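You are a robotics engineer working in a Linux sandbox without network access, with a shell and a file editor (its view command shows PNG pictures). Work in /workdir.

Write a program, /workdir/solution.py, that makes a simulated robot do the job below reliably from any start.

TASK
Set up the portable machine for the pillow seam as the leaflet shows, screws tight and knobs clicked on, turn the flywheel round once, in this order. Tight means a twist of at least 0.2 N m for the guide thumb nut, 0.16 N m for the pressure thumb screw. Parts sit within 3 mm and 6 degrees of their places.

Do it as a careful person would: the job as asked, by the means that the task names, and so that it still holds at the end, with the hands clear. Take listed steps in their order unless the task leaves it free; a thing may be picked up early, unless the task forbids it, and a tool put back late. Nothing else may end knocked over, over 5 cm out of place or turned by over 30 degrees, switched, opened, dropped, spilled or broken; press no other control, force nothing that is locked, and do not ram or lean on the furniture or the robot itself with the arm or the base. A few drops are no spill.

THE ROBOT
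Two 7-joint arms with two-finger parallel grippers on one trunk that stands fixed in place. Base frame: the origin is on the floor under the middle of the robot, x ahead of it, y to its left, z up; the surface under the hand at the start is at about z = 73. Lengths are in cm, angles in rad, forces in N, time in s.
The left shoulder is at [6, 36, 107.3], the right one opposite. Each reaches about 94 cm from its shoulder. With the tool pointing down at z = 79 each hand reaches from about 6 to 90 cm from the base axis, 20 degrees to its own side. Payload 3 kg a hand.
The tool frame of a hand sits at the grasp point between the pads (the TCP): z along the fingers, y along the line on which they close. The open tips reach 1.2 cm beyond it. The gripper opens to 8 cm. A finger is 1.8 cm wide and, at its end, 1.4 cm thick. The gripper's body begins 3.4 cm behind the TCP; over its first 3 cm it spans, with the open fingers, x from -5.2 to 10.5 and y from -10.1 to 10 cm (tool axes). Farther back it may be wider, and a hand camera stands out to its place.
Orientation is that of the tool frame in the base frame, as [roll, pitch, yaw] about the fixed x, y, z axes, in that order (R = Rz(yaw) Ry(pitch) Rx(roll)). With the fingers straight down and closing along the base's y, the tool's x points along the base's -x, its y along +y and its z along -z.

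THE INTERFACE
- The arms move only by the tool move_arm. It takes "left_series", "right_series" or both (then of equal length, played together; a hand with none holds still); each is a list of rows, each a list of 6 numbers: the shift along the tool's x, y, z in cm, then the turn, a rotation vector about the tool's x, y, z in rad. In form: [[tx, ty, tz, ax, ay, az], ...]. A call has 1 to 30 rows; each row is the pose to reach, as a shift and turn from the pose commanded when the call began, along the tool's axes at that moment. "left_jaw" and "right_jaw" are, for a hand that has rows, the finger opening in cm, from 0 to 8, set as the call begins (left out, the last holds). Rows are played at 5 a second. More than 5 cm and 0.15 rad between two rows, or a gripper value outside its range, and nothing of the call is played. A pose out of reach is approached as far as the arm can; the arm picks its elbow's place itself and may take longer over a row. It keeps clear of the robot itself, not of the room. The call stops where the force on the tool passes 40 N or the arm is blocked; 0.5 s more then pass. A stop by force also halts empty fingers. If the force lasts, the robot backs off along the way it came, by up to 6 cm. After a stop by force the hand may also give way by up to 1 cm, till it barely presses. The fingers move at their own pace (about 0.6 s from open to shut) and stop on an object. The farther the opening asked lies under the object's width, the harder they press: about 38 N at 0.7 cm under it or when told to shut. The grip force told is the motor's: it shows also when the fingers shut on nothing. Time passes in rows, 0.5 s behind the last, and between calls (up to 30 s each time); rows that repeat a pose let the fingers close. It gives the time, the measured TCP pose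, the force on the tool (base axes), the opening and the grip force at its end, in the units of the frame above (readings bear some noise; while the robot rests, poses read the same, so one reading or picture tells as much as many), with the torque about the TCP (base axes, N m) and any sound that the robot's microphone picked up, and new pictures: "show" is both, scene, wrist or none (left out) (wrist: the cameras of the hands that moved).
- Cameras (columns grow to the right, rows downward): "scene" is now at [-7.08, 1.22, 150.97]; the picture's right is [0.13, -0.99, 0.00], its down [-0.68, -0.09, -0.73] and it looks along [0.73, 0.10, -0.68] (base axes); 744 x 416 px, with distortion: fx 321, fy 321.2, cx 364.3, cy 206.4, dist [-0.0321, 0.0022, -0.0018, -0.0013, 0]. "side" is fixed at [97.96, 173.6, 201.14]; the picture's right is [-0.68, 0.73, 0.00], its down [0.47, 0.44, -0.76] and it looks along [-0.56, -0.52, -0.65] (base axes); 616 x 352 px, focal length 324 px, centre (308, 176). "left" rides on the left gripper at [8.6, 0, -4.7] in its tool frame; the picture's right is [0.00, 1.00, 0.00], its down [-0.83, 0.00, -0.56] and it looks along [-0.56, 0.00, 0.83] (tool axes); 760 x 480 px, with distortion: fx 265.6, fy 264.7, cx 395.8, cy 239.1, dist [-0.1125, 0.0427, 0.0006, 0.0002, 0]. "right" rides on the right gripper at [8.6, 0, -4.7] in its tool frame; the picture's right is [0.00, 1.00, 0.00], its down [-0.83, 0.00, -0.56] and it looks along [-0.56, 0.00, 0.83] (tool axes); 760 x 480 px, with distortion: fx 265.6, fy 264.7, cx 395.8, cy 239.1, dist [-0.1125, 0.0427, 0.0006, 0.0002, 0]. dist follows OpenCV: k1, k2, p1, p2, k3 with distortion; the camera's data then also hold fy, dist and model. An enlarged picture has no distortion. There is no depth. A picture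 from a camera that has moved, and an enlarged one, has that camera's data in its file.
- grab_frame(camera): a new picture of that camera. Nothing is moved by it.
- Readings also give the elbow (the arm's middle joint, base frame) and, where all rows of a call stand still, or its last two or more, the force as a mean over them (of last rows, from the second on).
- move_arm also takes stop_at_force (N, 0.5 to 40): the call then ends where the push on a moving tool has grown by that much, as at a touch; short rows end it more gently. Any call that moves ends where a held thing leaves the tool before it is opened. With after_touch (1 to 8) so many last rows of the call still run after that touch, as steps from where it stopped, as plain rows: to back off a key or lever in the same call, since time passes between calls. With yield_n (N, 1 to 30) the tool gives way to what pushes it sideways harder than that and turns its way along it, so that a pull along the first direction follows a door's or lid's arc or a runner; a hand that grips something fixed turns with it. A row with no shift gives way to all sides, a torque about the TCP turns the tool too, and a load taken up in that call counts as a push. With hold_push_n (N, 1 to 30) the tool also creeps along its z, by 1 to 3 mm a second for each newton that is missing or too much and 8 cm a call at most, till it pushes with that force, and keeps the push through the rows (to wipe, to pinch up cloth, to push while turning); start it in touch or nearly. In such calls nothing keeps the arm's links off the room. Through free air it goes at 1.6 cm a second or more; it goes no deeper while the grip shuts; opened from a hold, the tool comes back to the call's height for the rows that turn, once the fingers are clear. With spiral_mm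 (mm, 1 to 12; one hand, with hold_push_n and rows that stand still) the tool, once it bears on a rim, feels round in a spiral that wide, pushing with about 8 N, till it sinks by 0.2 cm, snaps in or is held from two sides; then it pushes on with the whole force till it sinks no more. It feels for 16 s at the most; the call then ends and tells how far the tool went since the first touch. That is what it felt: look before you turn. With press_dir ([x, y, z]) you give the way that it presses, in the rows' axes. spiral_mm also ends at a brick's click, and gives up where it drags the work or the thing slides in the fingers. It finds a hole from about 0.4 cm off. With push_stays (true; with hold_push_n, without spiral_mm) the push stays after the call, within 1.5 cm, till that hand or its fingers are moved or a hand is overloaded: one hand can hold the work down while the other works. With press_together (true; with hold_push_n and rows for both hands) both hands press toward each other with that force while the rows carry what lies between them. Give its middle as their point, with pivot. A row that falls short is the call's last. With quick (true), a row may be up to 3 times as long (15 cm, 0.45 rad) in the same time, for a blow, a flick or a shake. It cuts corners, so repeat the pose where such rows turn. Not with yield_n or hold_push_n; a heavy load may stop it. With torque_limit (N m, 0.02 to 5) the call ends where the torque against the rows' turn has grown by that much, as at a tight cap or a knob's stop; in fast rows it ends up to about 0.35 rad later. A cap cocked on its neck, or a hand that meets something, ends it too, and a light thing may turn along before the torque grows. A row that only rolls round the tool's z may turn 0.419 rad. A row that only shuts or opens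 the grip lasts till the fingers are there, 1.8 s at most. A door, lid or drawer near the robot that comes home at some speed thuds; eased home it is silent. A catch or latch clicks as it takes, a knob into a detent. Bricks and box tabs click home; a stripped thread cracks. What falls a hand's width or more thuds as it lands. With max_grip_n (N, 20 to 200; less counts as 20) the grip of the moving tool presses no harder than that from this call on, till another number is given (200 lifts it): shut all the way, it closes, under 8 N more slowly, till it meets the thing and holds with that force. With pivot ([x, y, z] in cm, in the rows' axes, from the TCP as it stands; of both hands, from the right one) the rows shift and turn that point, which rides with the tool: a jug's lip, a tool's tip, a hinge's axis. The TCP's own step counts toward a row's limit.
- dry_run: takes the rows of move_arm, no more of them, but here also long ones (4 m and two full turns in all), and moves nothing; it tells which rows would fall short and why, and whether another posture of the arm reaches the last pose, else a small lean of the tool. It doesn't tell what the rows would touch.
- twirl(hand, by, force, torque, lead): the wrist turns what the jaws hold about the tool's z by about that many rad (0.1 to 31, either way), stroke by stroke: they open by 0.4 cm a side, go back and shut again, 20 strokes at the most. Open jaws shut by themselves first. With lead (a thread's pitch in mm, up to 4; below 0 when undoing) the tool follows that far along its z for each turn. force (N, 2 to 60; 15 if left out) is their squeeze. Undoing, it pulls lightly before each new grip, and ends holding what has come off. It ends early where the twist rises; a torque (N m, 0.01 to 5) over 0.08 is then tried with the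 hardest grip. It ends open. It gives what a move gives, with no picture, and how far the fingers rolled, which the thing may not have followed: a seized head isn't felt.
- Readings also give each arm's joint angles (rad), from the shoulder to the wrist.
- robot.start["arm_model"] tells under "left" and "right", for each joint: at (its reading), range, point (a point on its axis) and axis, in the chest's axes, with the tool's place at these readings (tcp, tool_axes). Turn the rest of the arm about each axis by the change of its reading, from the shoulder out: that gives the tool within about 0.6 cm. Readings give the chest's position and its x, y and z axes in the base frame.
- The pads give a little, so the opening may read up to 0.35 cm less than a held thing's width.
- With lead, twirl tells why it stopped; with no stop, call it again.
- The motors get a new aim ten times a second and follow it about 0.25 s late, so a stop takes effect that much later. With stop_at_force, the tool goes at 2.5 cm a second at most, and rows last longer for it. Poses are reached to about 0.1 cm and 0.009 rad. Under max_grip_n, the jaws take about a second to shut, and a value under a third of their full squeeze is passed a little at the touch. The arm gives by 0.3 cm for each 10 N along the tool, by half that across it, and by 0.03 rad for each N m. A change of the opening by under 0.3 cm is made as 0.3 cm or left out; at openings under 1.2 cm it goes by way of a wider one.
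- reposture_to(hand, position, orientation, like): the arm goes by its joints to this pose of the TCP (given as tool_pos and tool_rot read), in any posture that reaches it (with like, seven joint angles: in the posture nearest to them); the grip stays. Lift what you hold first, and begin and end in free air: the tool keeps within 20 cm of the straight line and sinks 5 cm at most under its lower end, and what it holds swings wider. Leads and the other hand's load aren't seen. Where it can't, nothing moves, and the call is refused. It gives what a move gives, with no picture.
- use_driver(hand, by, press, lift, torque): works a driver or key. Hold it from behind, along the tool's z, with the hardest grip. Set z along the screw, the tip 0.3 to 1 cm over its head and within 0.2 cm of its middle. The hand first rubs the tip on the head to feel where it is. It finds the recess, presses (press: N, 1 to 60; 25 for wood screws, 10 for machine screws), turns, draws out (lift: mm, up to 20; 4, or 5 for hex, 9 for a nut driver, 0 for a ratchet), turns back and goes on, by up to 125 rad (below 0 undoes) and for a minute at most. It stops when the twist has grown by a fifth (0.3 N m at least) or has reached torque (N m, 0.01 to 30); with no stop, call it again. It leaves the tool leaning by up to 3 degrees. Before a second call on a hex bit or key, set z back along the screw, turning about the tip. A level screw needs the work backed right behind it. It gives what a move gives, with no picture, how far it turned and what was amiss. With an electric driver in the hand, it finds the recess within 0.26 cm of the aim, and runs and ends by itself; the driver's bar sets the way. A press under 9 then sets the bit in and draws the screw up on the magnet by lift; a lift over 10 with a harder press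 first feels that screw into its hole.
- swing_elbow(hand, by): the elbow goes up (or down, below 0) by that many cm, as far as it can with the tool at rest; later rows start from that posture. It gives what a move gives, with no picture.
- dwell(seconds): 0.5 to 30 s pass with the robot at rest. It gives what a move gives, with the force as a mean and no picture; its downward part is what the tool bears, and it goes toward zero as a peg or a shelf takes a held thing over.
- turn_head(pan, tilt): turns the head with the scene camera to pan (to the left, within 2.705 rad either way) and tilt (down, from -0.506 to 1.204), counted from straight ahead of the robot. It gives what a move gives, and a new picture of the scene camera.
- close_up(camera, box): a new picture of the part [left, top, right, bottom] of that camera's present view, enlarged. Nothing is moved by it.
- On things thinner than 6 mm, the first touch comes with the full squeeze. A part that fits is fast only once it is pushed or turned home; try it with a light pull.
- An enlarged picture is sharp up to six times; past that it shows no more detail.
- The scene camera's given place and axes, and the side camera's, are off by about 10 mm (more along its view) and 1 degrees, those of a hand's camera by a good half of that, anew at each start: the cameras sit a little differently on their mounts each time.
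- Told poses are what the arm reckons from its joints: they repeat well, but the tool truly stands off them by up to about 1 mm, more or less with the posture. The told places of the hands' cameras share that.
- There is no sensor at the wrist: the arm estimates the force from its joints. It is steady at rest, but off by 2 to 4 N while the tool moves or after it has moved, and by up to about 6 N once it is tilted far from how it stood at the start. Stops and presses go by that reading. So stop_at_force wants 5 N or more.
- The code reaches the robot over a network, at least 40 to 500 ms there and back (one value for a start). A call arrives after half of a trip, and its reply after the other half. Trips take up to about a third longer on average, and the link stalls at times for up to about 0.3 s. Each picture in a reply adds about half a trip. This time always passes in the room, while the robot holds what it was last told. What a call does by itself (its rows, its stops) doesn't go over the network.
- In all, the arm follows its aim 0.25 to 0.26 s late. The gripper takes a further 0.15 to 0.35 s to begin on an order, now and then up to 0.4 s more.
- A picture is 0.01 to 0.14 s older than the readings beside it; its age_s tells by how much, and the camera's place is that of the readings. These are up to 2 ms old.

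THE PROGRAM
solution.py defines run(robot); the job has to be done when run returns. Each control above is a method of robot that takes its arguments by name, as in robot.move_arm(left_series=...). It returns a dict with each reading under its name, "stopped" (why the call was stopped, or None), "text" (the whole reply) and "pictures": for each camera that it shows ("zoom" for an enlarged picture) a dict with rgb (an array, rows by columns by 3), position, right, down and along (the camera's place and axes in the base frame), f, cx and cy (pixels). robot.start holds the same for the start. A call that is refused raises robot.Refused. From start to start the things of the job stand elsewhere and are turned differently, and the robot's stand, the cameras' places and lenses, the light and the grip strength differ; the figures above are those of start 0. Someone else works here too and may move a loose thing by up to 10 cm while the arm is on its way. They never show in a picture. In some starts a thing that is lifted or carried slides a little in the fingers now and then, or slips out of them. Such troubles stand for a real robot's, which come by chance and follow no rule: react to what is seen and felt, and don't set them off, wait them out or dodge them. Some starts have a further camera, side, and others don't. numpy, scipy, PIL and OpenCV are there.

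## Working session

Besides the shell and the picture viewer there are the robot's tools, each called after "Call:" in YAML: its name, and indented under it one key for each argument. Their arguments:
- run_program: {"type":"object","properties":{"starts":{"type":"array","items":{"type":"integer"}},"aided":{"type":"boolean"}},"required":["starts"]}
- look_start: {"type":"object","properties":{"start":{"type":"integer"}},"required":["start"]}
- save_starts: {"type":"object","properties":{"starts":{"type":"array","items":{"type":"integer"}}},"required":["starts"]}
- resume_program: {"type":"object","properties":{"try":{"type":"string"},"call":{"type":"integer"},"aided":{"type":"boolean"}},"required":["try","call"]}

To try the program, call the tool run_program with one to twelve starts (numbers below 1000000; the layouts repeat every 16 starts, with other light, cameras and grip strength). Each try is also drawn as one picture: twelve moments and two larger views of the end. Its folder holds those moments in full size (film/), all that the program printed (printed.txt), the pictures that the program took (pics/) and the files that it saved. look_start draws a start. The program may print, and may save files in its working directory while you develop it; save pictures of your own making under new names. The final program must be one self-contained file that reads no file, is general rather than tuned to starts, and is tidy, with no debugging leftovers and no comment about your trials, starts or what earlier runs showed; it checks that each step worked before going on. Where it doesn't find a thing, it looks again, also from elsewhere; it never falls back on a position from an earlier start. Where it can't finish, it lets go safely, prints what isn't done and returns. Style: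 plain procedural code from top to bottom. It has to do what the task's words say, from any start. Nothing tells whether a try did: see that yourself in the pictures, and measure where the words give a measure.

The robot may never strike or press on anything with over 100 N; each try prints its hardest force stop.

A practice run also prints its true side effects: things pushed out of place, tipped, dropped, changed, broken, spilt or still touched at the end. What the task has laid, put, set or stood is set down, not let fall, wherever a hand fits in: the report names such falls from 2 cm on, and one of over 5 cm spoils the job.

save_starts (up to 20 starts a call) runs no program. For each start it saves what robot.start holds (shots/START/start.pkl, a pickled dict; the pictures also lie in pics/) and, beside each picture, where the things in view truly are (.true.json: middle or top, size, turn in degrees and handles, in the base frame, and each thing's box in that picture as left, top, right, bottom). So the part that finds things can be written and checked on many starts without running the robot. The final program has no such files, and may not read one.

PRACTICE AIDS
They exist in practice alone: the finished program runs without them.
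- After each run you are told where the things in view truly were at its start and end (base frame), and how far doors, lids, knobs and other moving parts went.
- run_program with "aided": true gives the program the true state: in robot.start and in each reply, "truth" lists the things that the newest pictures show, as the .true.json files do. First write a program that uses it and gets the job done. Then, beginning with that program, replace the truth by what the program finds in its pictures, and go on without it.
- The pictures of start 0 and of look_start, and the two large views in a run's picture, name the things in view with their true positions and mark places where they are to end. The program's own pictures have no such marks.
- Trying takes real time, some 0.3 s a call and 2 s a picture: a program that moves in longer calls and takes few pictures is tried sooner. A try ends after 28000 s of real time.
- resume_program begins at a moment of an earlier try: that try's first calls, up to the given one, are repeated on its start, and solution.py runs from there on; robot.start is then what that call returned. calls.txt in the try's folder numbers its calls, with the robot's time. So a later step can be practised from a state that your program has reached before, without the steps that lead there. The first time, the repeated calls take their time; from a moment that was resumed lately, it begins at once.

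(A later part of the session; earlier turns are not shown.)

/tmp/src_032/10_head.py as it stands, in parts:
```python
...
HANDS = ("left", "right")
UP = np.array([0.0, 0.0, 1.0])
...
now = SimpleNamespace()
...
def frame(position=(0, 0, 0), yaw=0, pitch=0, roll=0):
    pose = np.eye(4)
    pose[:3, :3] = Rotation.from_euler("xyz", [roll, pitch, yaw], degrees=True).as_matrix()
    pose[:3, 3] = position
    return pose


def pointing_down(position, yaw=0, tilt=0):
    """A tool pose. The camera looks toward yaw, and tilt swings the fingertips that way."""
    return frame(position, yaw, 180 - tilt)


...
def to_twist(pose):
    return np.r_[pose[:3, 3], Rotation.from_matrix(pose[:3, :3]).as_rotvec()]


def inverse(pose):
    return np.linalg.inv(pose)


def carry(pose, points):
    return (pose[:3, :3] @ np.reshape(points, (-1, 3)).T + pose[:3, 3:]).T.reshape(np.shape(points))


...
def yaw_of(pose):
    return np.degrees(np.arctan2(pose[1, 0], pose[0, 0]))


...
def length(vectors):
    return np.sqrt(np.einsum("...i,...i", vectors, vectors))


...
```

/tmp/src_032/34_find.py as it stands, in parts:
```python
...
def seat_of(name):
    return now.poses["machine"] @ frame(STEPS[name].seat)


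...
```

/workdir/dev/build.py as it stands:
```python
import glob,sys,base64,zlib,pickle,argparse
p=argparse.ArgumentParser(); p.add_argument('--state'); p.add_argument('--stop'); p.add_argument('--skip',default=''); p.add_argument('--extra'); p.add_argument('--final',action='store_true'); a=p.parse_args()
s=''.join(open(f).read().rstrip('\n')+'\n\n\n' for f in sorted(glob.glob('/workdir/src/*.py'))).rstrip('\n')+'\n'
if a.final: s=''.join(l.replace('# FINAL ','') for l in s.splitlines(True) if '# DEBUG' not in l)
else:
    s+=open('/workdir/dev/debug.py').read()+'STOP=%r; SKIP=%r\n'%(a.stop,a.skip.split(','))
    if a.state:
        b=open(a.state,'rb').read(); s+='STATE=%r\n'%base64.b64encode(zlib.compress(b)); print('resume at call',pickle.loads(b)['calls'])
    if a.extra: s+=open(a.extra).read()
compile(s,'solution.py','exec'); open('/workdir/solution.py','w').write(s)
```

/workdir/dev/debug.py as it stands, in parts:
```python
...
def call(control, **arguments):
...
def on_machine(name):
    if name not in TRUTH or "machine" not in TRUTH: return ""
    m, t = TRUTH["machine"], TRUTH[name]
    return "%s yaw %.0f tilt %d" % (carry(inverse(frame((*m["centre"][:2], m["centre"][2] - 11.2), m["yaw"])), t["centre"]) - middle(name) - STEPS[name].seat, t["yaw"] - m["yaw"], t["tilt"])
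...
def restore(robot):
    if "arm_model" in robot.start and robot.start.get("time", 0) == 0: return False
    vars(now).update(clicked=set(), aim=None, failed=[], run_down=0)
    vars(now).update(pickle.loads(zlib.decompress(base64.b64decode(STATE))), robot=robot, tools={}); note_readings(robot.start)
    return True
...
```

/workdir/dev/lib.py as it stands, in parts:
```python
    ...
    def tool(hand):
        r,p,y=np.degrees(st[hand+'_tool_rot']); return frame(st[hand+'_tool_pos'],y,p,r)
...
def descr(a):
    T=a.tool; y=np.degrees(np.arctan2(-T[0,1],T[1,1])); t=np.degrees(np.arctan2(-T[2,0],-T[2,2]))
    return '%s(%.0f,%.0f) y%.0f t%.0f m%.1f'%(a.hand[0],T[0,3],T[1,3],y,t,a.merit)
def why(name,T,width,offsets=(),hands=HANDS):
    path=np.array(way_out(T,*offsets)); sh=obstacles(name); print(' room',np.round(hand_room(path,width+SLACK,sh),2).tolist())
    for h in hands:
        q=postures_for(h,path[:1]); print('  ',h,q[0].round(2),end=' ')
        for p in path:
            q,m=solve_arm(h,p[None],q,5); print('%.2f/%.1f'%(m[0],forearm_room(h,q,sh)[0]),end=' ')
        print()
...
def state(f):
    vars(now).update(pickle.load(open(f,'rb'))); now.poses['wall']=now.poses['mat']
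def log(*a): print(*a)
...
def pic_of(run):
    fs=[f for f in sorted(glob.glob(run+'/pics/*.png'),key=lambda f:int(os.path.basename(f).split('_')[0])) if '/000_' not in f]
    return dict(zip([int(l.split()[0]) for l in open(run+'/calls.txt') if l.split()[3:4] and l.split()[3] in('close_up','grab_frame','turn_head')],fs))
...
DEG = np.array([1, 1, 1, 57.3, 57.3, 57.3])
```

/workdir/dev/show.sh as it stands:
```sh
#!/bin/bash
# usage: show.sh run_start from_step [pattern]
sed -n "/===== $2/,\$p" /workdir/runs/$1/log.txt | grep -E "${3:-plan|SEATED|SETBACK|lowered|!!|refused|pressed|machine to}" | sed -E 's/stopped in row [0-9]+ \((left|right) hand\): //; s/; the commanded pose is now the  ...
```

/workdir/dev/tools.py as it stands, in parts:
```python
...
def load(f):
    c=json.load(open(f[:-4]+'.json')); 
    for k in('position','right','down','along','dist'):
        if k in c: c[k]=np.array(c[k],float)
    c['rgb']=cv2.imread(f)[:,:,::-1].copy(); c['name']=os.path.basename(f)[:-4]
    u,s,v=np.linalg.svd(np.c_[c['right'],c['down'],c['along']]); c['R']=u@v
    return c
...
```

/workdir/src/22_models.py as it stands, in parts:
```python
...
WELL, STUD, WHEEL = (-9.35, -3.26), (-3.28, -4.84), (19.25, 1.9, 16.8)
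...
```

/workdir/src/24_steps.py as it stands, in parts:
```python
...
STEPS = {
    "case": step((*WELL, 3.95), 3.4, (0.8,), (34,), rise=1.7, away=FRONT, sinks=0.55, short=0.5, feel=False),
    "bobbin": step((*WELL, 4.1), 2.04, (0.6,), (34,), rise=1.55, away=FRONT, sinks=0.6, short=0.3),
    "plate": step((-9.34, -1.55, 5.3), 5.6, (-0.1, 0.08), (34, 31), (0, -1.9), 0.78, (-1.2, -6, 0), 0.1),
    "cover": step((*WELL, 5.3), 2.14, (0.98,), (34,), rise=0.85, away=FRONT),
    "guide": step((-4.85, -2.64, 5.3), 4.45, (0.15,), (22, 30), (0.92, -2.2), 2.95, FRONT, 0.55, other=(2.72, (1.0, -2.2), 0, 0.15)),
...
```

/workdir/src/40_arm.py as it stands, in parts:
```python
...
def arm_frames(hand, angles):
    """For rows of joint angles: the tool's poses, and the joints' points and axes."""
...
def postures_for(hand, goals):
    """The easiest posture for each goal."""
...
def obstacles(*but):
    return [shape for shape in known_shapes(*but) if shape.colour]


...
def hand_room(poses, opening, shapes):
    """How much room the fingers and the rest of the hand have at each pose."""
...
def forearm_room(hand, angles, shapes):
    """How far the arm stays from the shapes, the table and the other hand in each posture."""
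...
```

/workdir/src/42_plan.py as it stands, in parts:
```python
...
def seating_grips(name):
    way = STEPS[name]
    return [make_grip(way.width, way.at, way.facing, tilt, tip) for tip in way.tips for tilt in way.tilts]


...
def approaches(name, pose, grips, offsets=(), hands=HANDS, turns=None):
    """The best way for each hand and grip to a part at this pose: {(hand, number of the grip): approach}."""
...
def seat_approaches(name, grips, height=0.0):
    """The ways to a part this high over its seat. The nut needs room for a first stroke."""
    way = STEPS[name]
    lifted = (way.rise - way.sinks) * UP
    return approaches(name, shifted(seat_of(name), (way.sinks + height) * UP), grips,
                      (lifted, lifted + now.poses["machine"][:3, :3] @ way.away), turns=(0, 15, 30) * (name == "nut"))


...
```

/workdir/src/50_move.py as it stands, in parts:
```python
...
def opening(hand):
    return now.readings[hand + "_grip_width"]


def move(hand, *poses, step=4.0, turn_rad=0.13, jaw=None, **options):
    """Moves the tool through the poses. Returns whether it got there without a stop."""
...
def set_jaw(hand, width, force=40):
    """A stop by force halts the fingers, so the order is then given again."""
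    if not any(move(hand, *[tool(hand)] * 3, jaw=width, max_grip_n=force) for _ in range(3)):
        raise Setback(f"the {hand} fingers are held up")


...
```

```bash
cd /workdir && for f in runs/035_start1*/trace.txt runs/033*/trace.txt; do [ -f $f ] && grep -B2 -m1 "twirl" $f | head -2 | sed -E "s/  +/ /g; s/move_ \{[^}]*\}//" | tr '\n' ' ' | cut -c1-230; echo; done | grep .; cat > dev/x_screw.py <<'E'

def run(robot):
    restore(robot); h = "left"
    for k in range(4):
        move(h, tool(h) @ frame((0, 0, 0.1 * 50 / 360), yaw=50), turn_rad=0.14)
        print(on_machine("screw"), now.readings["left_ft_force"], now.readings["left_ft_torque"], opening(h), now.readings["stopped"])
    set_jaw(h, 3.36)
    print(on_machine("screw"), now.readings["left_ft_force"], now.readings.get("heard"))
    for k in range(4):
        move(h, tool(h) @ frame(yaw=-50), turn_rad=0.14)
        print(on_machine("screw"), now.readings["left_ft_force"], now.readings["left_ft_torque"], opening(h), now.readings["stopped"])
E
python3 dev/build.py --state runs/035_start139/state_screw.pkl --extra dev/x_screw.py
```

```text
[800]  [-2.3, -1.4, 1.5] [76.6 29.05 96.52] [-0. 0. 0.62] yaw 263 tilt 0  [801]  [-1.1, -1.9, 0.6] [76.56 29.07 95.89] [-0. -0.1 -0.08] yaw 257 tilt 0  
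[662]  [-1.2, -0.3, 0.9] [69.84 7.06 96.7 ] [-0.03 -0.03 0.82] yaw 27 tilt 1  [663]  [-2.8, -0.6, 1.9] [69.83 7.03 95.89] [-0.06 0.06 -0.08] yaw 23 tilt 0  
[665]  [-0.5, 1.3, -1.2] [68.58 13.5 96.77] [-0.04 -0.12 0.92] yaw -80 tilt 0  [666]  [-2.4, 0.9, 1.8] [68.6 13.54 95.86] [-0.03 -0.02 -0.08] yaw -73 tilt 0  
[839]  [-0.9, -1.0, 0.7] [67.44 24.75 96.89] [ 0.03 -0.13 0.92] yaw -45 tilt 0  [840]  [-0.9, -1.5, 1.5] [67.49 24.78 95.89] [ 0.03 -0.03 -0.08] yaw -42 tilt 0  
[680]  [0.1, 0.7, 0.4] [70.53 18.73 96.75] [ 0.05 -0.14 0.82] yaw 169 tilt 0  [681]  [-0.6, -0.5, 2.2] [70.56 18.68 95.89] [ 0.05 -0.14 -0.08] yaw 167 tilt 0  
[788]  [1.6, 0.6, -1.7] [68.3 13.12 96.66] [-0.03 0.07 0.72] yaw 87 tilt 0  [789]  [1.3, -1.0, 0.3] [68.27 13.12 95.85] [-0.03 0.07 -0.08] yaw 88 tilt 0  
[814]  [0.4, -0.4, -1.1] [74.81 20.88 95.75] [ 0. 0.1 -0.08] yaw 0 tilt 0  [815]  [-0.3, 0.0, 1.5] [74.81 20.88 95.75] [ 0. 0.1 -0.08] yaw 0 tilt 0  
[755]  [0.6, 1.0, 1.4] [68.76 13.5 96.73] [-0.04 -0.12 0.82] yaw -45 tilt 0  [756]  [2.5, -0.1, 1.2] [68.76 13.45 95.84] [-0.03 -0.02 -0.08] yaw -45 tilt 0  
[674]  [-1.2, -0.5, -0.6] [71.91 19.55 96.7 ] [-0.07 0.07 0.82] yaw -21 tilt 1  [675]  [2.6, -1.5, -3.2] [71.94 19.48 95.87] [-0.07 -0.03 -0.08] yaw -32 tilt 0  
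resume at call 626
```

Call:
resume_program:
  try: "035_start139"
  call: 675
  aided: true

```text
start 139: the program ran to its end; ended at 1291 s after 9 calls; force stops 0; side effects: none; picture: runs/037_start139/film.png
truly, at the start (base frame, cm): portable machine middle [67.6, 7.0, 84.2], turned -86.0 degrees; bobbin case middle [52.7, 34.6, 74.4], turned 8.0 degrees; wound bobbin middle [46.5, 27.7, 73.6], turned -107.0 degrees; throat plate middle [61.3, 33.5, 74.7], turned -90.0 degrees; bobbin cover middle [51.8, 44.7, 74.5], turned -90.0 degrees; half-inch edge guide middle [72.6, 34.0, 74.3], turned -90.0 degrees; bed extension middle [70.2, 42.8, 75.6], turned -87.0 degrees; spool felt middle [66.8, -23.5, 74.7], turned -90.0 degrees; top spool middle [56.0, -30.2, 75.9], turned 179.0 degrees; spare bobbin middle [64.8, -32.9, 74.3], turned 6.0 degrees; guide thumb nut middle [52.6, 39.5, 74.4], turned 92.0 degrees; pressure thumb screw middle [71.1, -29.5, 74.5], turned -125.0 degrees; tension knob middle [55.1, -12.5, 73.8], turned 167.0 degrees; width knob middle [82.6, -24.3, 73.8], turned 21.0 degrees; spool holder pin middle [72.7, -34.5, 74.5], turned -174.0 degrees; spool cap middle [51.7, -23.6, 74.3], turned -54.0 degrees
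truly, at the end (base frame, cm): portable machine middle [70.1, 9.6, 84.2], turned -89.0 degrees; throat plate middle [68.4, 18.9, 78.4], turned -89.0 degrees; bobbin cover middle [66.8, 18.8, 79.0], turned -89.0 degrees; half-inch edge guide middle [67.3, 14.5, 78.8], turned -88.0 degrees; bed extension middle [69.8, 25.2, 76.3], turned -89.0 degrees; spool felt middle [66.8, -23.5, 74.7], turned -90.0 degrees; top spool middle [56.0, -30.2, 75.9], turned 179.0 degrees; spare bobbin middle [64.8, -32.9, 74.3], turned 6.0 degrees; guide thumb nut middle [65.2, 12.8, 79.9], turned 91.0 degrees; pressure thumb screw middle [71.8, 19.5, 95.1], turned 40.0 degrees; tension knob middle [71.9, 13.7, 94.3], turned -102.0 degrees; width knob middle [72.0, 7.7, 94.3], turned 47.0 degrees; spool holder pin middle [72.7, -34.4, 74.5], turned 141.0 degrees; spool cap middle [51.7, -23.6, 74.3], turned -54.0 degrees; flywheel middle [72.3, -9.6, 89.8], turned to 0.0 degrees (shut 0.0, open 360.0); bed parts tray middle [63.0, 38.5, 73.7], turned -90.0 degrees
truly, parts that move: flywheel turns from 0 (shut) to 360 (open) degrees: 0 at the start, 0 to 0 on the way, 0 at the end
[-0.07 -0.03  0.12] yaw -82 tilt 0 [1.5, -4.1, 0.4] [0.0, 0.28, -0.02] 2.47 None
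[-0.07 -0.03  0.02] yaw 228 tilt 1 [-4.0, -3.0, -1.7] [-0.06, 0.15, -0.06] 2.47 None
[ 0.03  0.07 -0.08] yaw 179 tilt 0 [-7.0, -3.4, -1.6] [-0.16, -0.2, 0.0] 2.47 None
[ 0.03  0.07 -0.08] yaw 129 tilt 0 [-7.0, -0.2, -0.1] [-0.01, -0.05, 0.12] 2.47 None
[ 0.03 -0.03 -0.08] yaw 129 tilt 0 [-0.2, -1.1, 0.4] None
[ 0.03 -0.03 -0.08] yaw 129 tilt 0 [-0.8, 0.4, -0.6] [-0.17, -0.11, -0.1] 3.36 None
[ 0.03 -0.03 -0.08] yaw 129 tilt 0 [-0.4, -0.3, 0.4] [-0.17, 0.0, -0.01] 3.36 None
[ 0.03 -0.03 -0.08] yaw 129 tilt 0 [-1.1, -0.3, -1.4] [-0.08, -0.15, 0.06] 3.36 None
[ 0.03 -0.03 -0.08] yaw 129 tilt 0 [-0.3, -0.1, -0.3] [-0.09, 0.18, 0.0] 3.36 None
```

```bash
cd /workdir && cat > dev/x_screw.py <<'E'

def run(robot):
    restore(robot); h = "left"
    def show(): print(on_machine("screw"), tool(h)[:3, 3], now.readings["left_ft_force"], opening(h), now.readings["stopped"])
    for k in range(3): call("dwell", seconds=0.5); show()
    move(h, *[tool(h)] * 3, hold_push_n=6); show()
    for k in range(2):
        move(h, tool(h) @ frame(yaw=45), turn_rad=0.14, hold_push_n=6); show()
    r = call("twirl", hand=h, by=7, lead=1, torque=0.25, force=20); show()
E
python3 dev/build.py --state runs/035_start139/state_screw.pkl --extra dev/x_screw.py
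```

```text
resume at call 626
```

Call:
resume_program:
  try: "035_start139"
  call: 675
  aided: true

```text
start 139: the program ran to its end; ended at 1307 s after 7 calls; force stops 0; side effects: none; picture: runs/038_start139/film.png
truly, at the start (base frame, cm): portable machine middle [67.6, 7.0, 84.2], turned -86.0 degrees; bobbin case middle [52.7, 34.6, 74.4], turned 8.0 degrees; wound bobbin middle [46.5, 27.7, 73.6], turned -107.0 degrees; throat plate middle [61.3, 33.5, 74.7], turned -90.0 degrees; bobbin cover middle [51.8, 44.7, 74.5], turned -90.0 degrees; half-inch edge guide middle [72.6, 34.0, 74.3], turned -90.0 degrees; bed extension middle [70.2, 42.8, 75.6], turned -87.0 degrees; spool felt middle [66.8, -23.5, 74.7], turned -90.0 degrees; top spool middle [56.0, -30.2, 75.9], turned 179.0 degrees; spare bobbin middle [64.8, -32.9, 74.3], turned 6.0 degrees; guide thumb nut middle [52.6, 39.5, 74.4], turned 92.0 degrees; pressure thumb screw middle [71.1, -29.5, 74.5], turned -125.0 degrees; tension knob middle [55.1, -12.5, 73.8], turned 167.0 degrees; width knob middle [82.6, -24.3, 73.8], turned 21.0 degrees; spool holder pin middle [72.7, -34.5, 74.5], turned -174.0 degrees; spool cap middle [51.7, -23.6, 74.3], turned -54.0 degrees
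truly, at the end (base frame, cm): portable machine middle [70.1, 9.5, 84.2], turned -89.0 degrees; throat plate middle [68.3, 18.8, 78.4], turned -89.0 degrees; bobbin cover middle [66.7, 18.7, 79.0], turned -89.0 degrees; half-inch edge guide middle [67.2, 14.4, 78.8], turned -88.0 degrees; bed extension middle [69.7, 25.2, 76.3], turned -89.0 degrees; spool felt middle [66.8, -23.5, 74.7], turned -90.0 degrees; top spool middle [56.0, -30.2, 75.9], turned 179.0 degrees; spare bobbin middle [64.8, -32.9, 74.3], turned 6.0 degrees; guide thumb nut middle [65.1, 12.7, 79.9], turned 91.0 degrees; pressure thumb screw middle [71.7, 19.5, 94.9], turned 109.0 degrees; tension knob middle [71.9, 13.7, 94.3], turned -101.0 degrees; width knob middle [72.0, 7.7, 94.3], turned 48.0 degrees; spool holder pin middle [72.7, -34.4, 74.5], turned 141.0 degrees; spool cap middle [51.7, -23.6, 74.3], turned -54.0 degrees; flywheel middle [72.3, -9.6, 89.8], turned to 0.0 degrees (shut 0.0, open 360.0); bed parts tray middle [63.0, 38.5, 73.7], turned -90.0 degrees
truly, parts that move: flywheel turns from 0 (shut) to 360 (open) degrees: 0 at the start, 0 to 0 on the way, 0 at the end
[-0.07 -0.13  0.12] yaw -32 tilt 0 [71.91 19.49 96.05] [0.9, -0.8, -0.7] 2.47 None
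[-0.07 -0.13  0.12] yaw -32 tilt 0 [71.91 19.49 96.05] [1.0, -0.8, -0.8] 2.47 None
[-0.07 -0.13  0.12] yaw -32 tilt 0 [71.91 19.49 96.05] [0.9, -0.8, -0.8] 2.47 None
[-0.07 -0.03 -0.08] yaw -32 tilt 0 [71.94 19.47 95.87] [-2.7, 0.7, 7.0] 2.47 None
[-0.07 -0.03 -0.08] yaw -77 tilt 0 [71.89 19.34 95.86] [-1.6, -1.5, 5.6] 2.47 None
[-0.07 -0.03 -0.08] yaw 239 tilt 0 [71.76 19.3  95.85] [-1.9, -2.7, 5.2] 2.47 None
[-0.07 -0.13 -0.28] yaw 198 tilt 0 [71.8  19.49 95.68] [-1.2, -0.6, 0.1] 3.89 None
```

```bash
cd /workdir && cat > /tmp/t.py <<'E'
exec(open('dev/lib.py').read())
for r in sorted(glob.glob('runs/035_*')):
    state(r+'/state_machine.pkl'); print(r[-3:], '%.2f'%now.table, *[(to_twist(now.mount_error[h])*DEG).round(2) for h in HANDS], *[now.tool_error[h][:3,3].round(2) for h in HANDS])
E
python3 /tmp/t.py | sed -E 's/  +/ /g; s/\[ /[/g'; grep found runs/035_start143/log.txt | head -21 | awk '{printf "%s %s %s; ", $4,$5,$6}'; echo; grep -n -B4 -A2 "passed\|40 N\|overload" runs/035_start131/log.txt | grep -v rolled | head -12 | sed -E 's/  +/ /g' | cut -c1-180
```

```text
128 73.03 [0.04 0.26 0.24 -0.55 0.11 0.41] [-0.03 0.21 1.15 -0.36 0.16 -0.3 ] [0. -0.06 0. ] [0. 0.01 0. ]
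129 73.04 [0.79 -0.35 0.26 -0.57 -0.14 -0.53] [-0.14 -0.27 0.01 -0.44 0.45 0.03] [0. 0.09 0. ] [0. -0.07 0. ]
130 73.02 [-0.44 0.2 -0.32 0.01 0.39 0.43] [0.11 0.2 0.74 -0.62 -0.14 -0.4 ] [0. 0. 0.] [0. -0.03 0. ]
131 73.08 [-0.19 -0.39 -0.15 -0.19 0.1 -0.63] [0.42 -0.23 0.03 -0.06 -0.51 -0.4 ] [0. -0.05 0. ] [0. 0.07 0. ]
132 73.04 [-0.22 0.61 0.47 -0.12 0.35 -0.46] [0.18 0.55 0.27 0.24 -0.11 0.31] [0. -0.14 0. ] [0. 0.1 0. ]
133 73.06 [0.26 0.08 -1.8 0.07 -0.53 -0.13] [-0.34 0.16 0.45 0.28 0.38 0.68] [0. 0.05 0. ] [0. -0.04 0. ]
134 73.07 [-0.04 0.05 0.09 -0.23 -0.09 0.49] [0.09 -0.1 0.01 0.12 0.17 -0.09] [0. -0.04 0. ] [0. -0.08 0. ]
135 72.96 [-0.03 -0.16 -0.77 -0.65 -0.11 -0.41] [0.25 0.24 0.17 -0.09 -0.07 -0.27] [0. -0.12 0. ] [0. 0.08 0. ]
136 73.03 [0.09 -0.62 0.8 0.54 -0.24 -0.31] [0.07 -0.71 -0.48 0.39 -0.41 0.01] [0. -0.04 0. ] [0. 0.02 0. ]
137 73.03 [0.48 -0.04 -0.25 -0.45 0.09 -0.59] [-1.02 -0.72 -0.28 -0.73 0.09 -0.11] [0. 0.09 0. ] [0. -0.06 0. ]
139 73.08 [-0.19 0.27 -0.12 -0.91 -0.35 -0.27] [0.37 -0.12 -0.05 0.18 -0.93 -0.36] [0. 0.04 0. ] [0. -0.06 0. ]
143 73.02 [-0.39 0.44 -0.15 -0.32 0.43 0.29] [-0.38 0.19 0.94 -0.43 -0.3 -0.7 ] [0. 0.08 0. ] [0. -0.07 0. ]
machine 0.83 ERR; mat 0.88 ; wide tray 0.78; narrow tray 0.75; basket 0.68 ; extension 0.92 ERR; spool 0.89 ERR; cap 0.81 ERR; width knob 0.84; tension knob 0.92; felt 0.82 ERR; spare bobbin 0.90; case 0.91 ERR; cover 0.88 ERR; plate 0.91 ERR; guide 0.87 ERR; bobbin 0.59 ERR; pin 0.81 ERR; nut 0.90 ERR; screw 0.00 ; bobbin 0.65 ERR; 
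314-[784 1750s] in hand 0.85 0.76 [ 0. -0. -0.02] ERR [-0.01 0.06 -0.04] tilt 0/0
315-[784 1750s] machine 0.76 [ 0. -0. 0.01 0.01 -0.05 -0.1 ] ERR [ 0.03 0.09 -0.07] yaw -0.2
316-[787 1757s] lowered [-0. 0. 0.18] [0.8, -0.5, 4.7] ERR [-0.06 0.12 0.02] tilt 1/1
317-[788 1759s] !! move_arm snap []
318:[788 1759s] stopped row 9 (right hand): the force on the tool passed [-1.8, -2.1, 2.4] short by [ 0.01 -0.02 0.22]
319-[788 1759s] pressed 28 [-0.01 0.04 -0.03] [-1.8, -2.1, 2.4] : the force on the tool pa ['heard: snap'] [ 0.03 0.07 -0. ] yaw -30 tilt 0
320-[793 1766s] machine 0.79 [ 0. 0.03 -0.03 0. -0.02 0.09] ERR [ 0.06 0.08 -0.1 ] yaw -0.1
--
345-[835 1853s] in hand 0.76 0.81 [ 0. -0. 0.03] ERR [-0.02 -0.12 0.02] tilt 0/0
346-[835 1853s] machine 0.82 [ 0. 0. 0.01 -0. -0.01 -0.03] ERR [-0.1 -0.03 0.07] yaw 0.1
347-[840 1862s] stopped row 8 (left hand): the force on the tool changed [-0.9, -1.5, 1.5] short by [-0.05 -0.03 0.01]
348-[840 1862s] lowered [ 0.02 -0.04 -0.16] [-0.9, -1.5, 1.5] ERR [-0.05 -0.03 -0.01] tilt 0/0
```

```bash
cd /workdir && W=150 dev/show.sh 035_start136 pin "plan|SETB|!!|stopped|====" | head -14;  W=190 dev/show.sh 035_start135 cap "plan|SETB|!!|pin 0|lowered|pressed|SEATED|====" | head -28; cat src/30_camera.py src/32_fit.py
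```

```text
[797 1718s] ===== pin
[798 1722s] plan pin r(75,-34) y49 t-0 m7.3 r(55,-15) y54 t-0 m7.4 False
[818 1764s] plan pin l(54,-17) y54 t-51 m4.0 l(64,-1) y9 t48 m4.7 False
[824 1783s] !! move_arm None ['the left wrist leant on something, up to 33 N']
[824 1783s] stopped row 2 (left hand): the arm was blocked; the comma [0.5, -0.7, -0.1] short by [0.03 0.27 -1.3]
[824 1783s] SETBACK the left hand met something on its way
[825 1784s] !! move_arm None ['the left wrist leant on something, up to 20 N']
[825 1784s] stopped row 3 (left hand): the arm was blocked (hand on s [2.3, -0.3, -0.6] short by [-0.07 0.39 -0.84]
[825 1784s] SETBACK the left hand met something on its way
[826 1788s] !! move_arm None ['the left wrist leant on something, up to 12 N']
[843 1804s] plan pin l(54,-17) y-124 t24 m4.6 l(64,-1) y-171 t-75 m3.9 False
[865 1852s] plan pin r(64,-1) y9 t25 m5.6 r(72,-4) y24 t25 m7.3 True
[894 1905s] stopped row 8 (right hand): the force on the tool changed [-0.4, -0.9, 1.2] short by [0.04 0.07 -0.68]
[895 1907s] !! move_arm snap []
[997 2451s] ===== cap
[997 2451s] plan cap r(48,-20) y135 t15 m7.0 r(74,3) y30 t15 m7.5 True
[1015 2490s] pin 0.82 [-0.07 0.06 -0.01 2.63 1.46 -0.] ERR [-0.16 0.02 0.18] tilt 3/2
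[1017 2492s] pin 0.80 [-0.11 0.1 -0.01 2.94 1.67 -0.] ERR [-0.17 0.01 0.22] tilt 3/2
[1019 2496s] pin 0.79 [-0.14 0.13 -0.03 3.06 1.74 0.] ERR [-0.17 0.01 0.22] tilt 3/2
[1022 2503s] lowered [-0.2 -0.05 0.63] [-2.0, -1.1, -0.9] ERR [0.08 0.13 0.01] tilt 0/0
[1023 2521s] pressed 8 [-0.35 0.01 0.62] [-1.0, 1.1, 6.0] [': [-0.13, 0.08, -0.04]'] [0.1 -0.7 0.9] yaw -77 tilt 0
[1024 2523s] lowered [-0.4 0.08 0.59] [-1.8, 0.0, -1.4] ERR [0.08 0.16 -0.03] tilt 1/0
[1025 2526s] pressed 28 [-0.48 0.06 -0.46] [-8.1, -3.4, 27.5] [] [0.2 -1. 0.3] yaw -79 tilt 39
[1028 2529s] pin 0.72 [-0.13 0.14 -0.03 2.99 1.7 -0.] ERR [-0.35 -0.08 0.19] tilt 3/1
[1033 2540s] lowered [-0.12 -0.13 -0.16] [-1.1, 0.1, -0.3] ERR [0.23 0.23 -0.91] tilt 5/38
[1034 2543s] pressed 28 [-0.02 -0.03 -0.88] [-8.6, -4.5, 27.7] [] [0.3 -0.7 0.3] yaw -79 tilt 39
[1037 2547s] pin 0.67 [-0.13 0.14 -0.04 2.95 1.7 -0.] ERR [-0.35 -0.08 0.19] tilt 3/2
[1042 2558s] lowered [-0.28 -0.11 -0.06] [-2.8, 1.8, -2.1] ERR [0.21 0.18 -0.91] tilt 0/32
[1043 2561s] pressed 28 [-0.17 0. -1.] [-9.3, -4.3, 28.4] [] [0.3 -0.7 0.2] yaw -80 tilt 40
[1046 2565s] pin 0.63 [-0.14 0.16 -0.05 2.97 1.72 -0.] ERR [-0.35 -0.07 0.18] tilt 3/2
[1051 2576s] lowered [-0.15 -0.19 -0.07] [-1.5, 0.3, -1.4] ERR [0.23 0.2 -1.01] tilt 0/38
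[1052 2579s] pressed 28 [-0.11 -0.12 -1.04] [-8.6, -4.1, 27.5] [] [0.4 -0.7 0.2] yaw -80 tilt 39
[1055 2583s] pin 0.61 [-0.15 0.17 -0.05 3. 1.75 -0.] ERR [-0.34 -0.07 0.18] tilt 3/2
[1060 2595s] lowered [-0.11 0.14 -0.12] [-3.1, -0.8, -1.5] ERR [0.27 0.23 -1.05] tilt 0/38
[1061 2598s] pressed 28 [-0.08 0.21 -0.98] [-8.7, -3.7, 27.6] [] [0. -0.7 0.3] yaw -80 tilt 39
[1063 2602s] SETBACK the cap does not go home
[1069 2617s] lowered [-0.02 -0.02 -0.21] [-1.5, -0.3, -1.5] ERR [0.37 0.08 -0.9] tilt 0/21
[1088 2644s] plan cap l(58,6) y3 t8 m7.9 l(74,3) y-31 t-0 m8.2 True
[1106 2686s] pin 0.68 [-0.1 0.19 -0.01 -0.75 -1.41 0.] ERR [-0.05 0.01 0.2] tilt 2/2
[1108 2688s] pin 0.68 [-0.09 0.2 -0.03 -0.72 -1.37 -0.] ERR [-0.03 0. 0.15] tilt 2/2
[1110 2692s] pin 0.67 [-0.08 0.19 -0.03 -0.72 -1.35 0.] ERR [-0.01 -0. 0.12] tilt 2/2
[1113 2699s] lowered [0.31 0.14 -0.08] [-1.1, 0.5, -1.1] ERR [-0.03 -0.13 0.] tilt 1/0
# ---------------------------------------------------------------- cameras

def make_view(picture, hand, opening):
    """A picture without distortion, with the told pose of its camera."""
    lens = np.array([[picture["f"], 0, picture["cx"]],
                     [0, picture.get("fy", picture["f"]), picture["cy"]], [0, 0, 1]])
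    image = picture["rgb"]
    if "dist" in picture:
        image = cv2.undistort(image, lens, np.array(picture["dist"]))
    told = frame(picture["position"])
    told[:3, :3] = Rotation.from_matrix(np.c_[picture["right"], picture["down"], picture["along"]]).as_matrix()
    return SimpleNamespace(image=image, lens=lens, told=told, hand=hand, opening=opening, load=[])


def camera_of(view):
    return view.told @ now.mount_error[view.hand]


def project(view, points):
    seen = carry(view.lens @ inverse(camera_of(view))[:3], points)
    return seen[..., :2] / np.maximum(seen[..., 2:], 1e-3)


def sample(image, pixels):
    """Image values at an array of pixel places; zero outside the image."""
    flat = np.clip(pixels, -9, 9999).reshape(-1, 2).astype(np.float32)
    table = np.resize(flat, (len(flat) // 1000 + 1, 1000, 2))
    values = cv2.remap(image, table, None, cv2.INTER_LINEAR).reshape((-1,) + image.shape[2:])
    return values[:len(flat)].reshape(pixels.shape[:-1] + image.shape[2:])


def matched_rays(stations):
    """Pairs of rays to the same spot. A station is a list of views from one place."""
    sift, features, pairs = cv2.SIFT_create(1200, contrastThreshold=0.02), [], []
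    for views in stations:
        rays, looks = [], []
        for view in views:
            spots, look = sift.detectAndCompute(cv2.cvtColor(view.image, cv2.COLOR_RGB2GRAY), None)
            if spots:
                pixels = np.array([(spot.pt[0] - 0.25, spot.pt[1] - 0.25, 1) for spot in spots])
                rays.append(unit(pixels @ np.linalg.inv(view.lens).T))
                looks.append(look)
        features.append((views[0].told, np.vstack(rays), np.vstack(looks)))
    for (told_a, rays_a, looks_a), (told_b, rays_b, looks_b) in combinations(features, 2):
        found = [best for best, second in cv2.BFMatcher().knnMatch(looks_a, looks_b, k=2)
                 if best.distance < 0.75 * second.distance]
        a, b = rays_a[[m.queryIdx for m in found]], rays_b[[m.trainIdx for m in found]]
        moving = length(a - b) > 0.01
        pairs.append((told_a, told_b, a[moving], b[moving]))
    return pairs


def meet_rays(pairs, mount_error):
    """By what angle each pair of rays misses each other, and where they come closest."""
    misses, spots = [], []
    for told_a, told_b, a, b in pairs:
        first, second = told_a @ mount_error, told_b @ mount_error
        a, b, base = a @ first[:3, :3].T, b @ second[:3, :3].T, second[:3, 3] - first[:3, 3]
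        across = np.cross(a, b)
        far_a, far_b = (np.sum(np.cross(base, ray) * across, 1) / length(across) ** 2 for ray in (b, a))
        sound = (np.minimum(far_a, far_b) > 8) & (np.maximum(far_a, far_b) < 90) & (length(across) > 0.15)
        misses.append(np.where(sound, unit(across) @ base / np.hypot(far_a, far_b), 1))
        spots.append(first[:3, 3] + a * far_a[:, None])
    return np.concatenate(misses), np.vstack(spots)


def calibrate(hand, stations):
    """Finds how the camera sits on its mount, and returns the spots that it saw in the room."""
    pairs, twist = matched_rays(stations), np.zeros(6)
    for tolerance in (0.01, 0.003, 0.001, 0.0005):
        twist = least_squares(lambda t: meet_rays(pairs, from_twist(t))[0], twist, loss="arctan",
                              f_scale=2 * tolerance, x_scale=[1, 1, 1, 0.03, 0.03, 0.03], max_nfev=40).x
    misses, spots = meet_rays(pairs, from_twist(twist))
    now.mount_error[hand] = from_twist(twist)
    return spots[abs(misses) < 0.0015]


def centre_tool(hand, views):
    """Shifts the tool frame sideways to the plane in which the two open fingers mirror each other."""
    def shades(points):
        return np.median([tones(view, carry(view.tool, points))[:, 2] for view in views], 0)

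    finger = np.array(list(product([0.5], views[0].opening / 2 + np.arange(-0.8, 2.2, 0.04), np.arange(-0.6, 1.8, 0.08))))
    shift = max(np.arange(-0.2, 0.2, 0.01),
                key=lambda y: np.corrcoef(shades(finger + (0, y, 0)), shades(finger * (1, -1, 1) + (0, y, 0)))[0, 1])
    log("centre", hand, "%.2f" % shift)  # DEBUG
    now.tool_error[hand] = frame((0, shift, 0))
    note_readings(now.readings)
# ---------------------------------------------------------------- fitting shapes to pictures

def outline(view, edges, pose):
    """Points of the edges as this view sees them, with their directions."""
    points, along, radius = carry(pose, edges[:, :3]), edges[:, 3:6] @ pose[:3, :3].T, edges[:, 6:7]
    aside = np.cross(along, camera_of(view)[:3, 3] - points)
    near = np.minimum(abs(radius) / (length(aside)[:, None] + 1e-9), 1)
    aside = unit(aside)
    return points + radius * np.sqrt(1 - near ** 2) * aside + abs(radius) * near * np.cross(aside, along), along


def edge_offsets(view, points, along, reach):
    """For each point: the way across its edge, how far that way the picture's edge lies, and how clear it is."""
    across = unit(np.cross(along, points - camera_of(view)[:3, 3]))
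    pixel = np.median(length(points - camera_of(view)[:3, 3])) / view.lens[0, 0]
    reach = max(reach, 2.5 * pixel)
    steps = np.arange(-np.ceil(reach / pixel) - 3, np.ceil(reach / pixel) + 3.1, 0.5) * pixel
    strip = (points[:, None, None] + across[:, None, None] * steps[:, None, None]
             + along[:, None, None] * pixel * np.arange(-3, 3.1, 1.5)[:, None])
    profile = sample(view.image, project(view, strip)).astype(np.float32).mean(2)
    slope = length(cv2.GaussianBlur(profile[:, 4:] - profile[:, :-4], (7, 1), 1.3))
    before, peak, after, steps = slope[:, :-2], slope[:, 1:-1], slope[:, 2:], steps[3:-3]
    clearness = peak ** 2 / (peak ** 2 + 9 ** 2) * ((peak >= before) & (peak > after))
    best = np.arange(len(points)), np.argmax(clearness * peak ** 0.25 * np.exp(-(steps / reach) ** 2), 1)
    finer = (before[best] - after[best]) / np.minimum(before[best] - 2 * peak[best] + after[best], -1e-6)
    return across, steps[best[1]] + np.clip(finer, -1, 1) * pixel / 4, clearness[best], pixel


def fit(shapes, pose, views, doubt, axes=None, reaches=(0.4, 0.2, 0.1, 0.06), others=(), within=None):
    """Moves the shapes till their edges lie on those in the views.

    doubt says how far pose may be off (three shifts, three turns) in the frame axes. within keeps to the edges
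    that near to its origin. Returns the pose and the share of the edges in sight that were found.
    """
    edges, axes = edges_of(shapes), pose if axes is None else axes
    if within:
        edges = edges[length(carry(pose, edges[:, :3]) - axes[:3, 3]) < within]
    stiffness, twist, share = 1 / np.r_[doubt[:3], np.radians(doubt[3:])] ** 2, np.zeros(6), 0
    for reach in reaches:
        seen = None
        for _ in range(3):
            trial = axes @ from_twist(twist) @ inverse(axes) @ pose
            outlines = [outline(view, edges, trial) for view in views]
            seen = seen or [in_sight(view, points + edges[:, 7:] * unit(points - camera_of(view)[:3, 3]), placed(shapes, trial) + list(others))
                            for view, (points, _) in zip(views, outlines)]
            rows = []
            for view, (points, along), keep in zip(views, outlines, seen):
                if keep.any():
                    across, offset, clearness, pixel = edge_offsets(view, points[keep], along[keep], reach)
                    across, lever = across @ axes[:3, :3], carry(inverse(axes), points[keep]) - twist[:3]
                    broadside = length(np.cross(along[keep], unit(points[keep] - camera_of(view)[:3, 3])))
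                    rows.append(np.c_[across, np.cross(lever, across), offset, clearness, broadside, np.full(keep.sum(), pixel)])
            if not rows:
                return pose, 0
            rows = np.vstack(rows)
            effect, (offset, clearness, broadside, pixel), change = rows[:, :6], rows[:, 6:].T, np.zeros(6)
            for slack in reach * np.array([1, 0.5, 0.3, 0.25]):
                weight = clearness * broadside ** 2 / (slack ** 2 + (offset - effect @ change) ** 2) / 8
                change = np.linalg.solve(effect.T @ (effect * weight[:, None]) + np.diag(stiffness),
                                         effect.T @ (weight * offset) - stiffness * twist)
            twist += change
            share = np.sum(clearness * (abs(offset) < np.maximum(reach / 2, 1.5 * pixel))) / max(len(rows), 30)
    return axes @ from_twist(twist) @ inverse(axes) @ pose, share
```

```bash
cd /workdir && cat > dev/stat.py <<'E'
# errors (mm, hand's horizontal x / y / up) of the load and of the seat at the last look before the first lowering
exec(open('dev/lib.py').read())
vec=lambda s: np.array([float(x) for x in s.split()])
R={}
for run in sorted(glob.glob('runs/%s*'%sys.argv[1])):
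    M=pic_of(run)
    for p in open(run+'/log.txt').read().split('===== ')[1:]:
        n=p.split('\n')[0]; L=S=None
        if n not in STEPS: continue
        for l in p.splitlines():
            m=re.match(r'\[(\d+) \d+s\] (in hand|machine 0|pin 0).*ERR \[(.*?)\]',l)
            if m and m[2]=='in hand': L=vec(m[3])
            elif m: S=vec(m[3]); c=int(m[1])
            if 'lowered' in l and S is not None:
                y=np.array(json.load(open(M[c][:-4]+'.json'))['right']); A=np.array([np.cross(y,-UP),y,UP])
                R.setdefault(n,[]).append(np.r_[A@L,A@S,A@(L-S)]*10); break
for n,v in R.items():
    v=np.array(v); print('%-13s'%n,len(v),' | '.join(' '.join('%4.1f±%.1f'%(a,b) for a,b in zip(v.mean(0)[i:i+3],v.std(0)[i:i+3])) for i in(0,3,6)))
E
python3 dev/stat.py 035; cat > /tmp/t.py <<'E'
exec(open('dev/lib.py').read())
state('runs/035_start136/state_pin.pkl'); print(now.poses['machine'][:3,3],yaw_of(now.poses['machine']))
T=pointing_down((54,-17,74.7),54,-51); q=postures_for('left',T[None]); print(q,forearm_room('left',q,obstacles('pin'))); t,p,a=arm_frames('left',q); print(carry(inverse(now.poses['machine']),p[0,3:]), hand_room(T[None],2,obstacles('pin')))
E
python3 /tmp/t.py; grep -E "^\[8(19|2[0-6]) " runs/035_start136/log.txt | grep -E "swing|seen" | cut -c1-200; sed -n '/^def hand_shapes/,/^$/p' src/20_shapes.py
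```

```text
case          12  0.0±1.1 -0.0±0.6  0.8±0.7 |  1.6±1.1  0.4±0.6 -0.5±0.6 | -1.6±0.8 -0.4±0.5  1.3±0.4
bobbin        11 -0.0±0.8  0.2±0.8  0.5±0.7 |  1.3±1.0  0.5±0.8 -0.5±0.5 | -1.3±0.8 -0.2±0.3  1.0±0.3
plate         11  0.1±1.0  0.2±0.6 -0.0±0.7 |  1.2±1.1  0.5±0.8 -0.7±0.5 | -1.1±0.7 -0.3±0.5  0.7±0.3
cover         9  0.0±1.2 -0.3±0.6  0.3±0.7 |  0.9±1.4  0.2±0.6 -0.5±0.5 | -0.9±0.7 -0.6±0.3  0.9±0.3
guide         9 -1.4±1.2 -0.3±0.8  0.3±0.8 |  0.4±0.7  0.5±0.7 -0.6±0.7 | -1.8±1.3 -0.8±0.5  0.8±0.3
nut           9  0.0±0.7 -0.2±0.9 -0.1±0.6 |  1.1±1.3  0.3±0.9 -0.8±0.6 | -1.1±0.9 -0.5±0.4  0.7±0.4
extension     9  0.3±0.6 -0.0±0.9  0.2±0.5 |  0.7±1.1  0.6±1.0 -0.8±0.4 | -0.3±0.6 -0.6±0.4  1.0±0.5
width knob    9  0.0±0.9  0.0±0.8  0.9±0.8 |  0.0±0.8  0.2±0.8  0.2±0.9 | -0.0±0.7 -0.1±0.3  0.7±0.3
tension knob  9  0.4±1.0  0.2±1.1  0.6±0.6 |  0.2±1.0  0.0±0.9  0.1±0.6 |  0.2±0.7  0.1±0.5  0.5±0.3
screw         9  0.8±1.1 -0.2±0.9  0.6±0.7 |  0.8±1.3 -0.0±1.1  0.6±0.5 |  0.1±1.0 -0.2±0.6  0.0±0.7
spare bobbin  8 -0.5±0.9  0.2±0.6  0.6±0.9 |  0.1±1.5  0.6±0.9  1.2±1.0 | -0.7±1.2 -0.4±0.5 -0.6±0.4
pin           8 -1.1±0.4  0.4±1.0 -0.1±0.6 | -0.2±0.8  0.2±1.0  0.2±0.6 | -1.0±0.7  0.2±0.5 -0.4±0.4
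felt          8 -0.0±0.8 -0.2±0.6  0.1±0.6 | -0.2±1.0 -0.2±0.9  0.3±0.5 |  0.1±0.6  0.0±0.7 -0.2±0.7
spool         8 -0.7±0.7  0.0±0.6  0.1±0.8 |  0.8±0.8  0.3±0.9  0.7±0.8 | -1.5±0.5 -0.2±0.5 -0.6±0.4
cap           8 -0.5±0.7  0.1±0.8  0.5±0.9 |  0.8±1.0  0.1±0.8  1.5±1.2 | -1.3±0.9  0.0±0.6 -0.9±0.6
[68.425  3.477 72.983] -80.61149094567695
[[0.243 1.17  0.578 1.4   0.499 0.817 1.089]] [0.269]
[[-25.478 -28.894  40.306]
 [  2.827 -13.438  17.893]
 [  2.827 -13.438  17.893]
 [ 12.396 -12.054   7.97 ]] (array([3.]), array([0.309]))
[823 1779s] seen 0.69 [ 0.17 -0.42 -0.09] ERR [-0.02 -0.15 -0.01] tilt 99/99
def hand_shapes(opening):
    """The gripper in the tool frame: six pieces of the fingers, the body, and what stands out from it."""
    gap = opening / 2
    finger = [block((-0.9, 0.9), (gap, gap + 1.45), (-0.6, 1.2), "black"),
              block((-1.0, 1.0), (gap + 0.1, gap + 2.1), (-1.6, -0.6), "white"),
              block((-1.05, 1.05), (gap + 0.6, gap + 2.7), (-3.4, -1.6), "white")]
    return finger + placed(finger, frame(yaw=180)) + [
        block((-2.1, 2.1), (-10.4, 10.4), (-11, -3.4), "white"),
        block((-5.25, 3.2), (-2.2, 2.2), (-11, -4.6), "black"),
        block((3.2, 10.6), (-1.6, 1.6), (-9.5, -5.0), "black"),
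        block((-2.5, 2.5), (-9, 9), (-14.5, -11), "white"),
        drum(4.5, (-17, -11), "white")]
```

```bash
cd /workdir && cat > /tmp/t.py <<'E'
exec(open('dev/lib.py').read())
R={}
for f in glob.glob('runs/03[235]*/log.txt'):
    for m in re.finditer(r'SEATED (.*?) \d\.\d\d .*true \[(.*?)\]',open(f).read()):
        v=np.array([float(x) for x in m[2].split()])
        if length(v[:2])<.5: R.setdefault(m[1],[]).append(v)
print('; '.join('%s %d %s'%(n,len(v),(np.mean(v,0)*10).round(1)) for n,v in R.items()))
state('runs/035_start132/state_cover.pkl'); print(now.poses['machine'][:3,3],yaw_of(now.poses['machine']))
g=seating_grips('cover'); print([descr(a) for a in seat_approaches('cover',g).values()], [descr(a) for a in approaches('cover',now.poses['cover'],g).values()])
w=STEPS['cover']; why('cover',seat_of('cover')@g[0][0],w.width,(w.rise*UP,w.rise*UP+now.poses['machine'][:3,:3]@w.away))
state('runs/035_start128/state_flywheel.pkl'); print(now.poses['machine'][:3,3],yaw_of(now.poses['machine']))
hub, out = frame(WHEEL, pitch=-90), 8 * now.poses["machine"][:3, 0]
for first in range(0,360,60): print(first,end=''); why('x',now.poses['machine']@hub@frame(yaw=first),7.3,(out,),['right'])
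E
python3 /tmp/t.py | sed -E 's/  +/ /g; s/\[ /[/g; s/(3.0, )+3.0/3/g'
```

```text
bobbin 21 [-0.5 0. -0.8]; plate 22 [-0.7 -0.7 -1.5]; cover 20 [-0.9 -0.4 -0.9]; guide 20 [-1. -0.5 -1.1]; nut 19 [-0.1 -0.4 -6. ]; extension 19 [-0.9 -0.2 -0.9]; width knob 24 [-0.1 0. 0. ]; tension knob 19 [-0.1 -0.1 0. ]; case 23 [-0.7 -0.6 -1. ]; screw 21 [-0.2 0.1 -8.3]; spare bobbin 21 [0.6 -0.1 0.2]; pin 20 [0. -0.6 0.5]; felt 18 [0.2 -0.2 -0.5]; spool 18 [1. -0.9 -0.3]; cap 16 [0.2 0.4 -0.2]
[66.607 12.943 72.983] -111.48278976495101
[] ['l(52,50) y0 t34 m5.7']
 room [[0.59, 1.44, 2.86, 3], [0.29, 0.29, 3]]
 left [-0.05 0.66 0.26 2.23 0.02 -0.31 -0.3 ] 0.27/2.1 0.28/2.1 0.21/4.5 0.29/4.5 0.41/4.5 0.57/4.5 -1.00/4.5 
 right [1.02 1.41 -0.42 0.9 -0.15 1.01 1.42] -1.00/3.2 -1.00/2.4 0.27/4.5 0.33/4.5 0.35/4.5 0.27/4.5 -1.00/4.5 
[74.65 19.3 73.083] -89.5234354476549
0 room [[0.86, 3], [2.25, 3]]
 right [-0.19 1.23 0.7 1.22 1.13 1.06 0.88] 0.50/2.0 0.56/-1.7 0.62/-1.9 0.71/-2.1 0.82/-2.0 0.93/-1.7 
60 room [[0.25, 3], [2.25, 3]]
 right [-0.15 1.2 0.64 1.21 1.2 1.1 1.92] 0.16/3.1 0.18/-0.4 0.14/-0.7 0.09/-0.8 0.00/-0.6 -1.00/0.3 
120 room [[0.25, 3], [2.25, 3]]
 right [-0.2 1.24 0.74 1.22 1.1 1.05 -3.3 ] 0.35/1.4 0.33/-2.3 0.37/-2.6 0.42/-2.8 0.51/-2.6 0.64/-2.1 
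180 room [[0.86, 3], [2.25, 3]]
 right [-0.25 1.28 0.82 1.23 1.02 1.01 -2.23] 0.45/0.1 0.50/-3.7 0.58/-4.0 0.68/-4.3 0.81/-4.1 0.91/-3.4 
240 room [[0.25, 3], [2.25, 3]]
 right [-0.19 1.23 0.71 1.22 1.13 1.06 -1.21] 0.50/1.8 0.55/-1.8 0.63/-2.1 0.73/-2.2 0.85/-2.1 0.91/-1.5 
300 room [[0.25, 3], [2.25, 3]]
 right [-0.19 1.22 0.7 1.22 1.13 1.06 -0.17] 0.50/1.9 0.56/-1.7 0.63/-1.9 0.73/-2.1 0.86/-1.9 0.91/-1.4 
```

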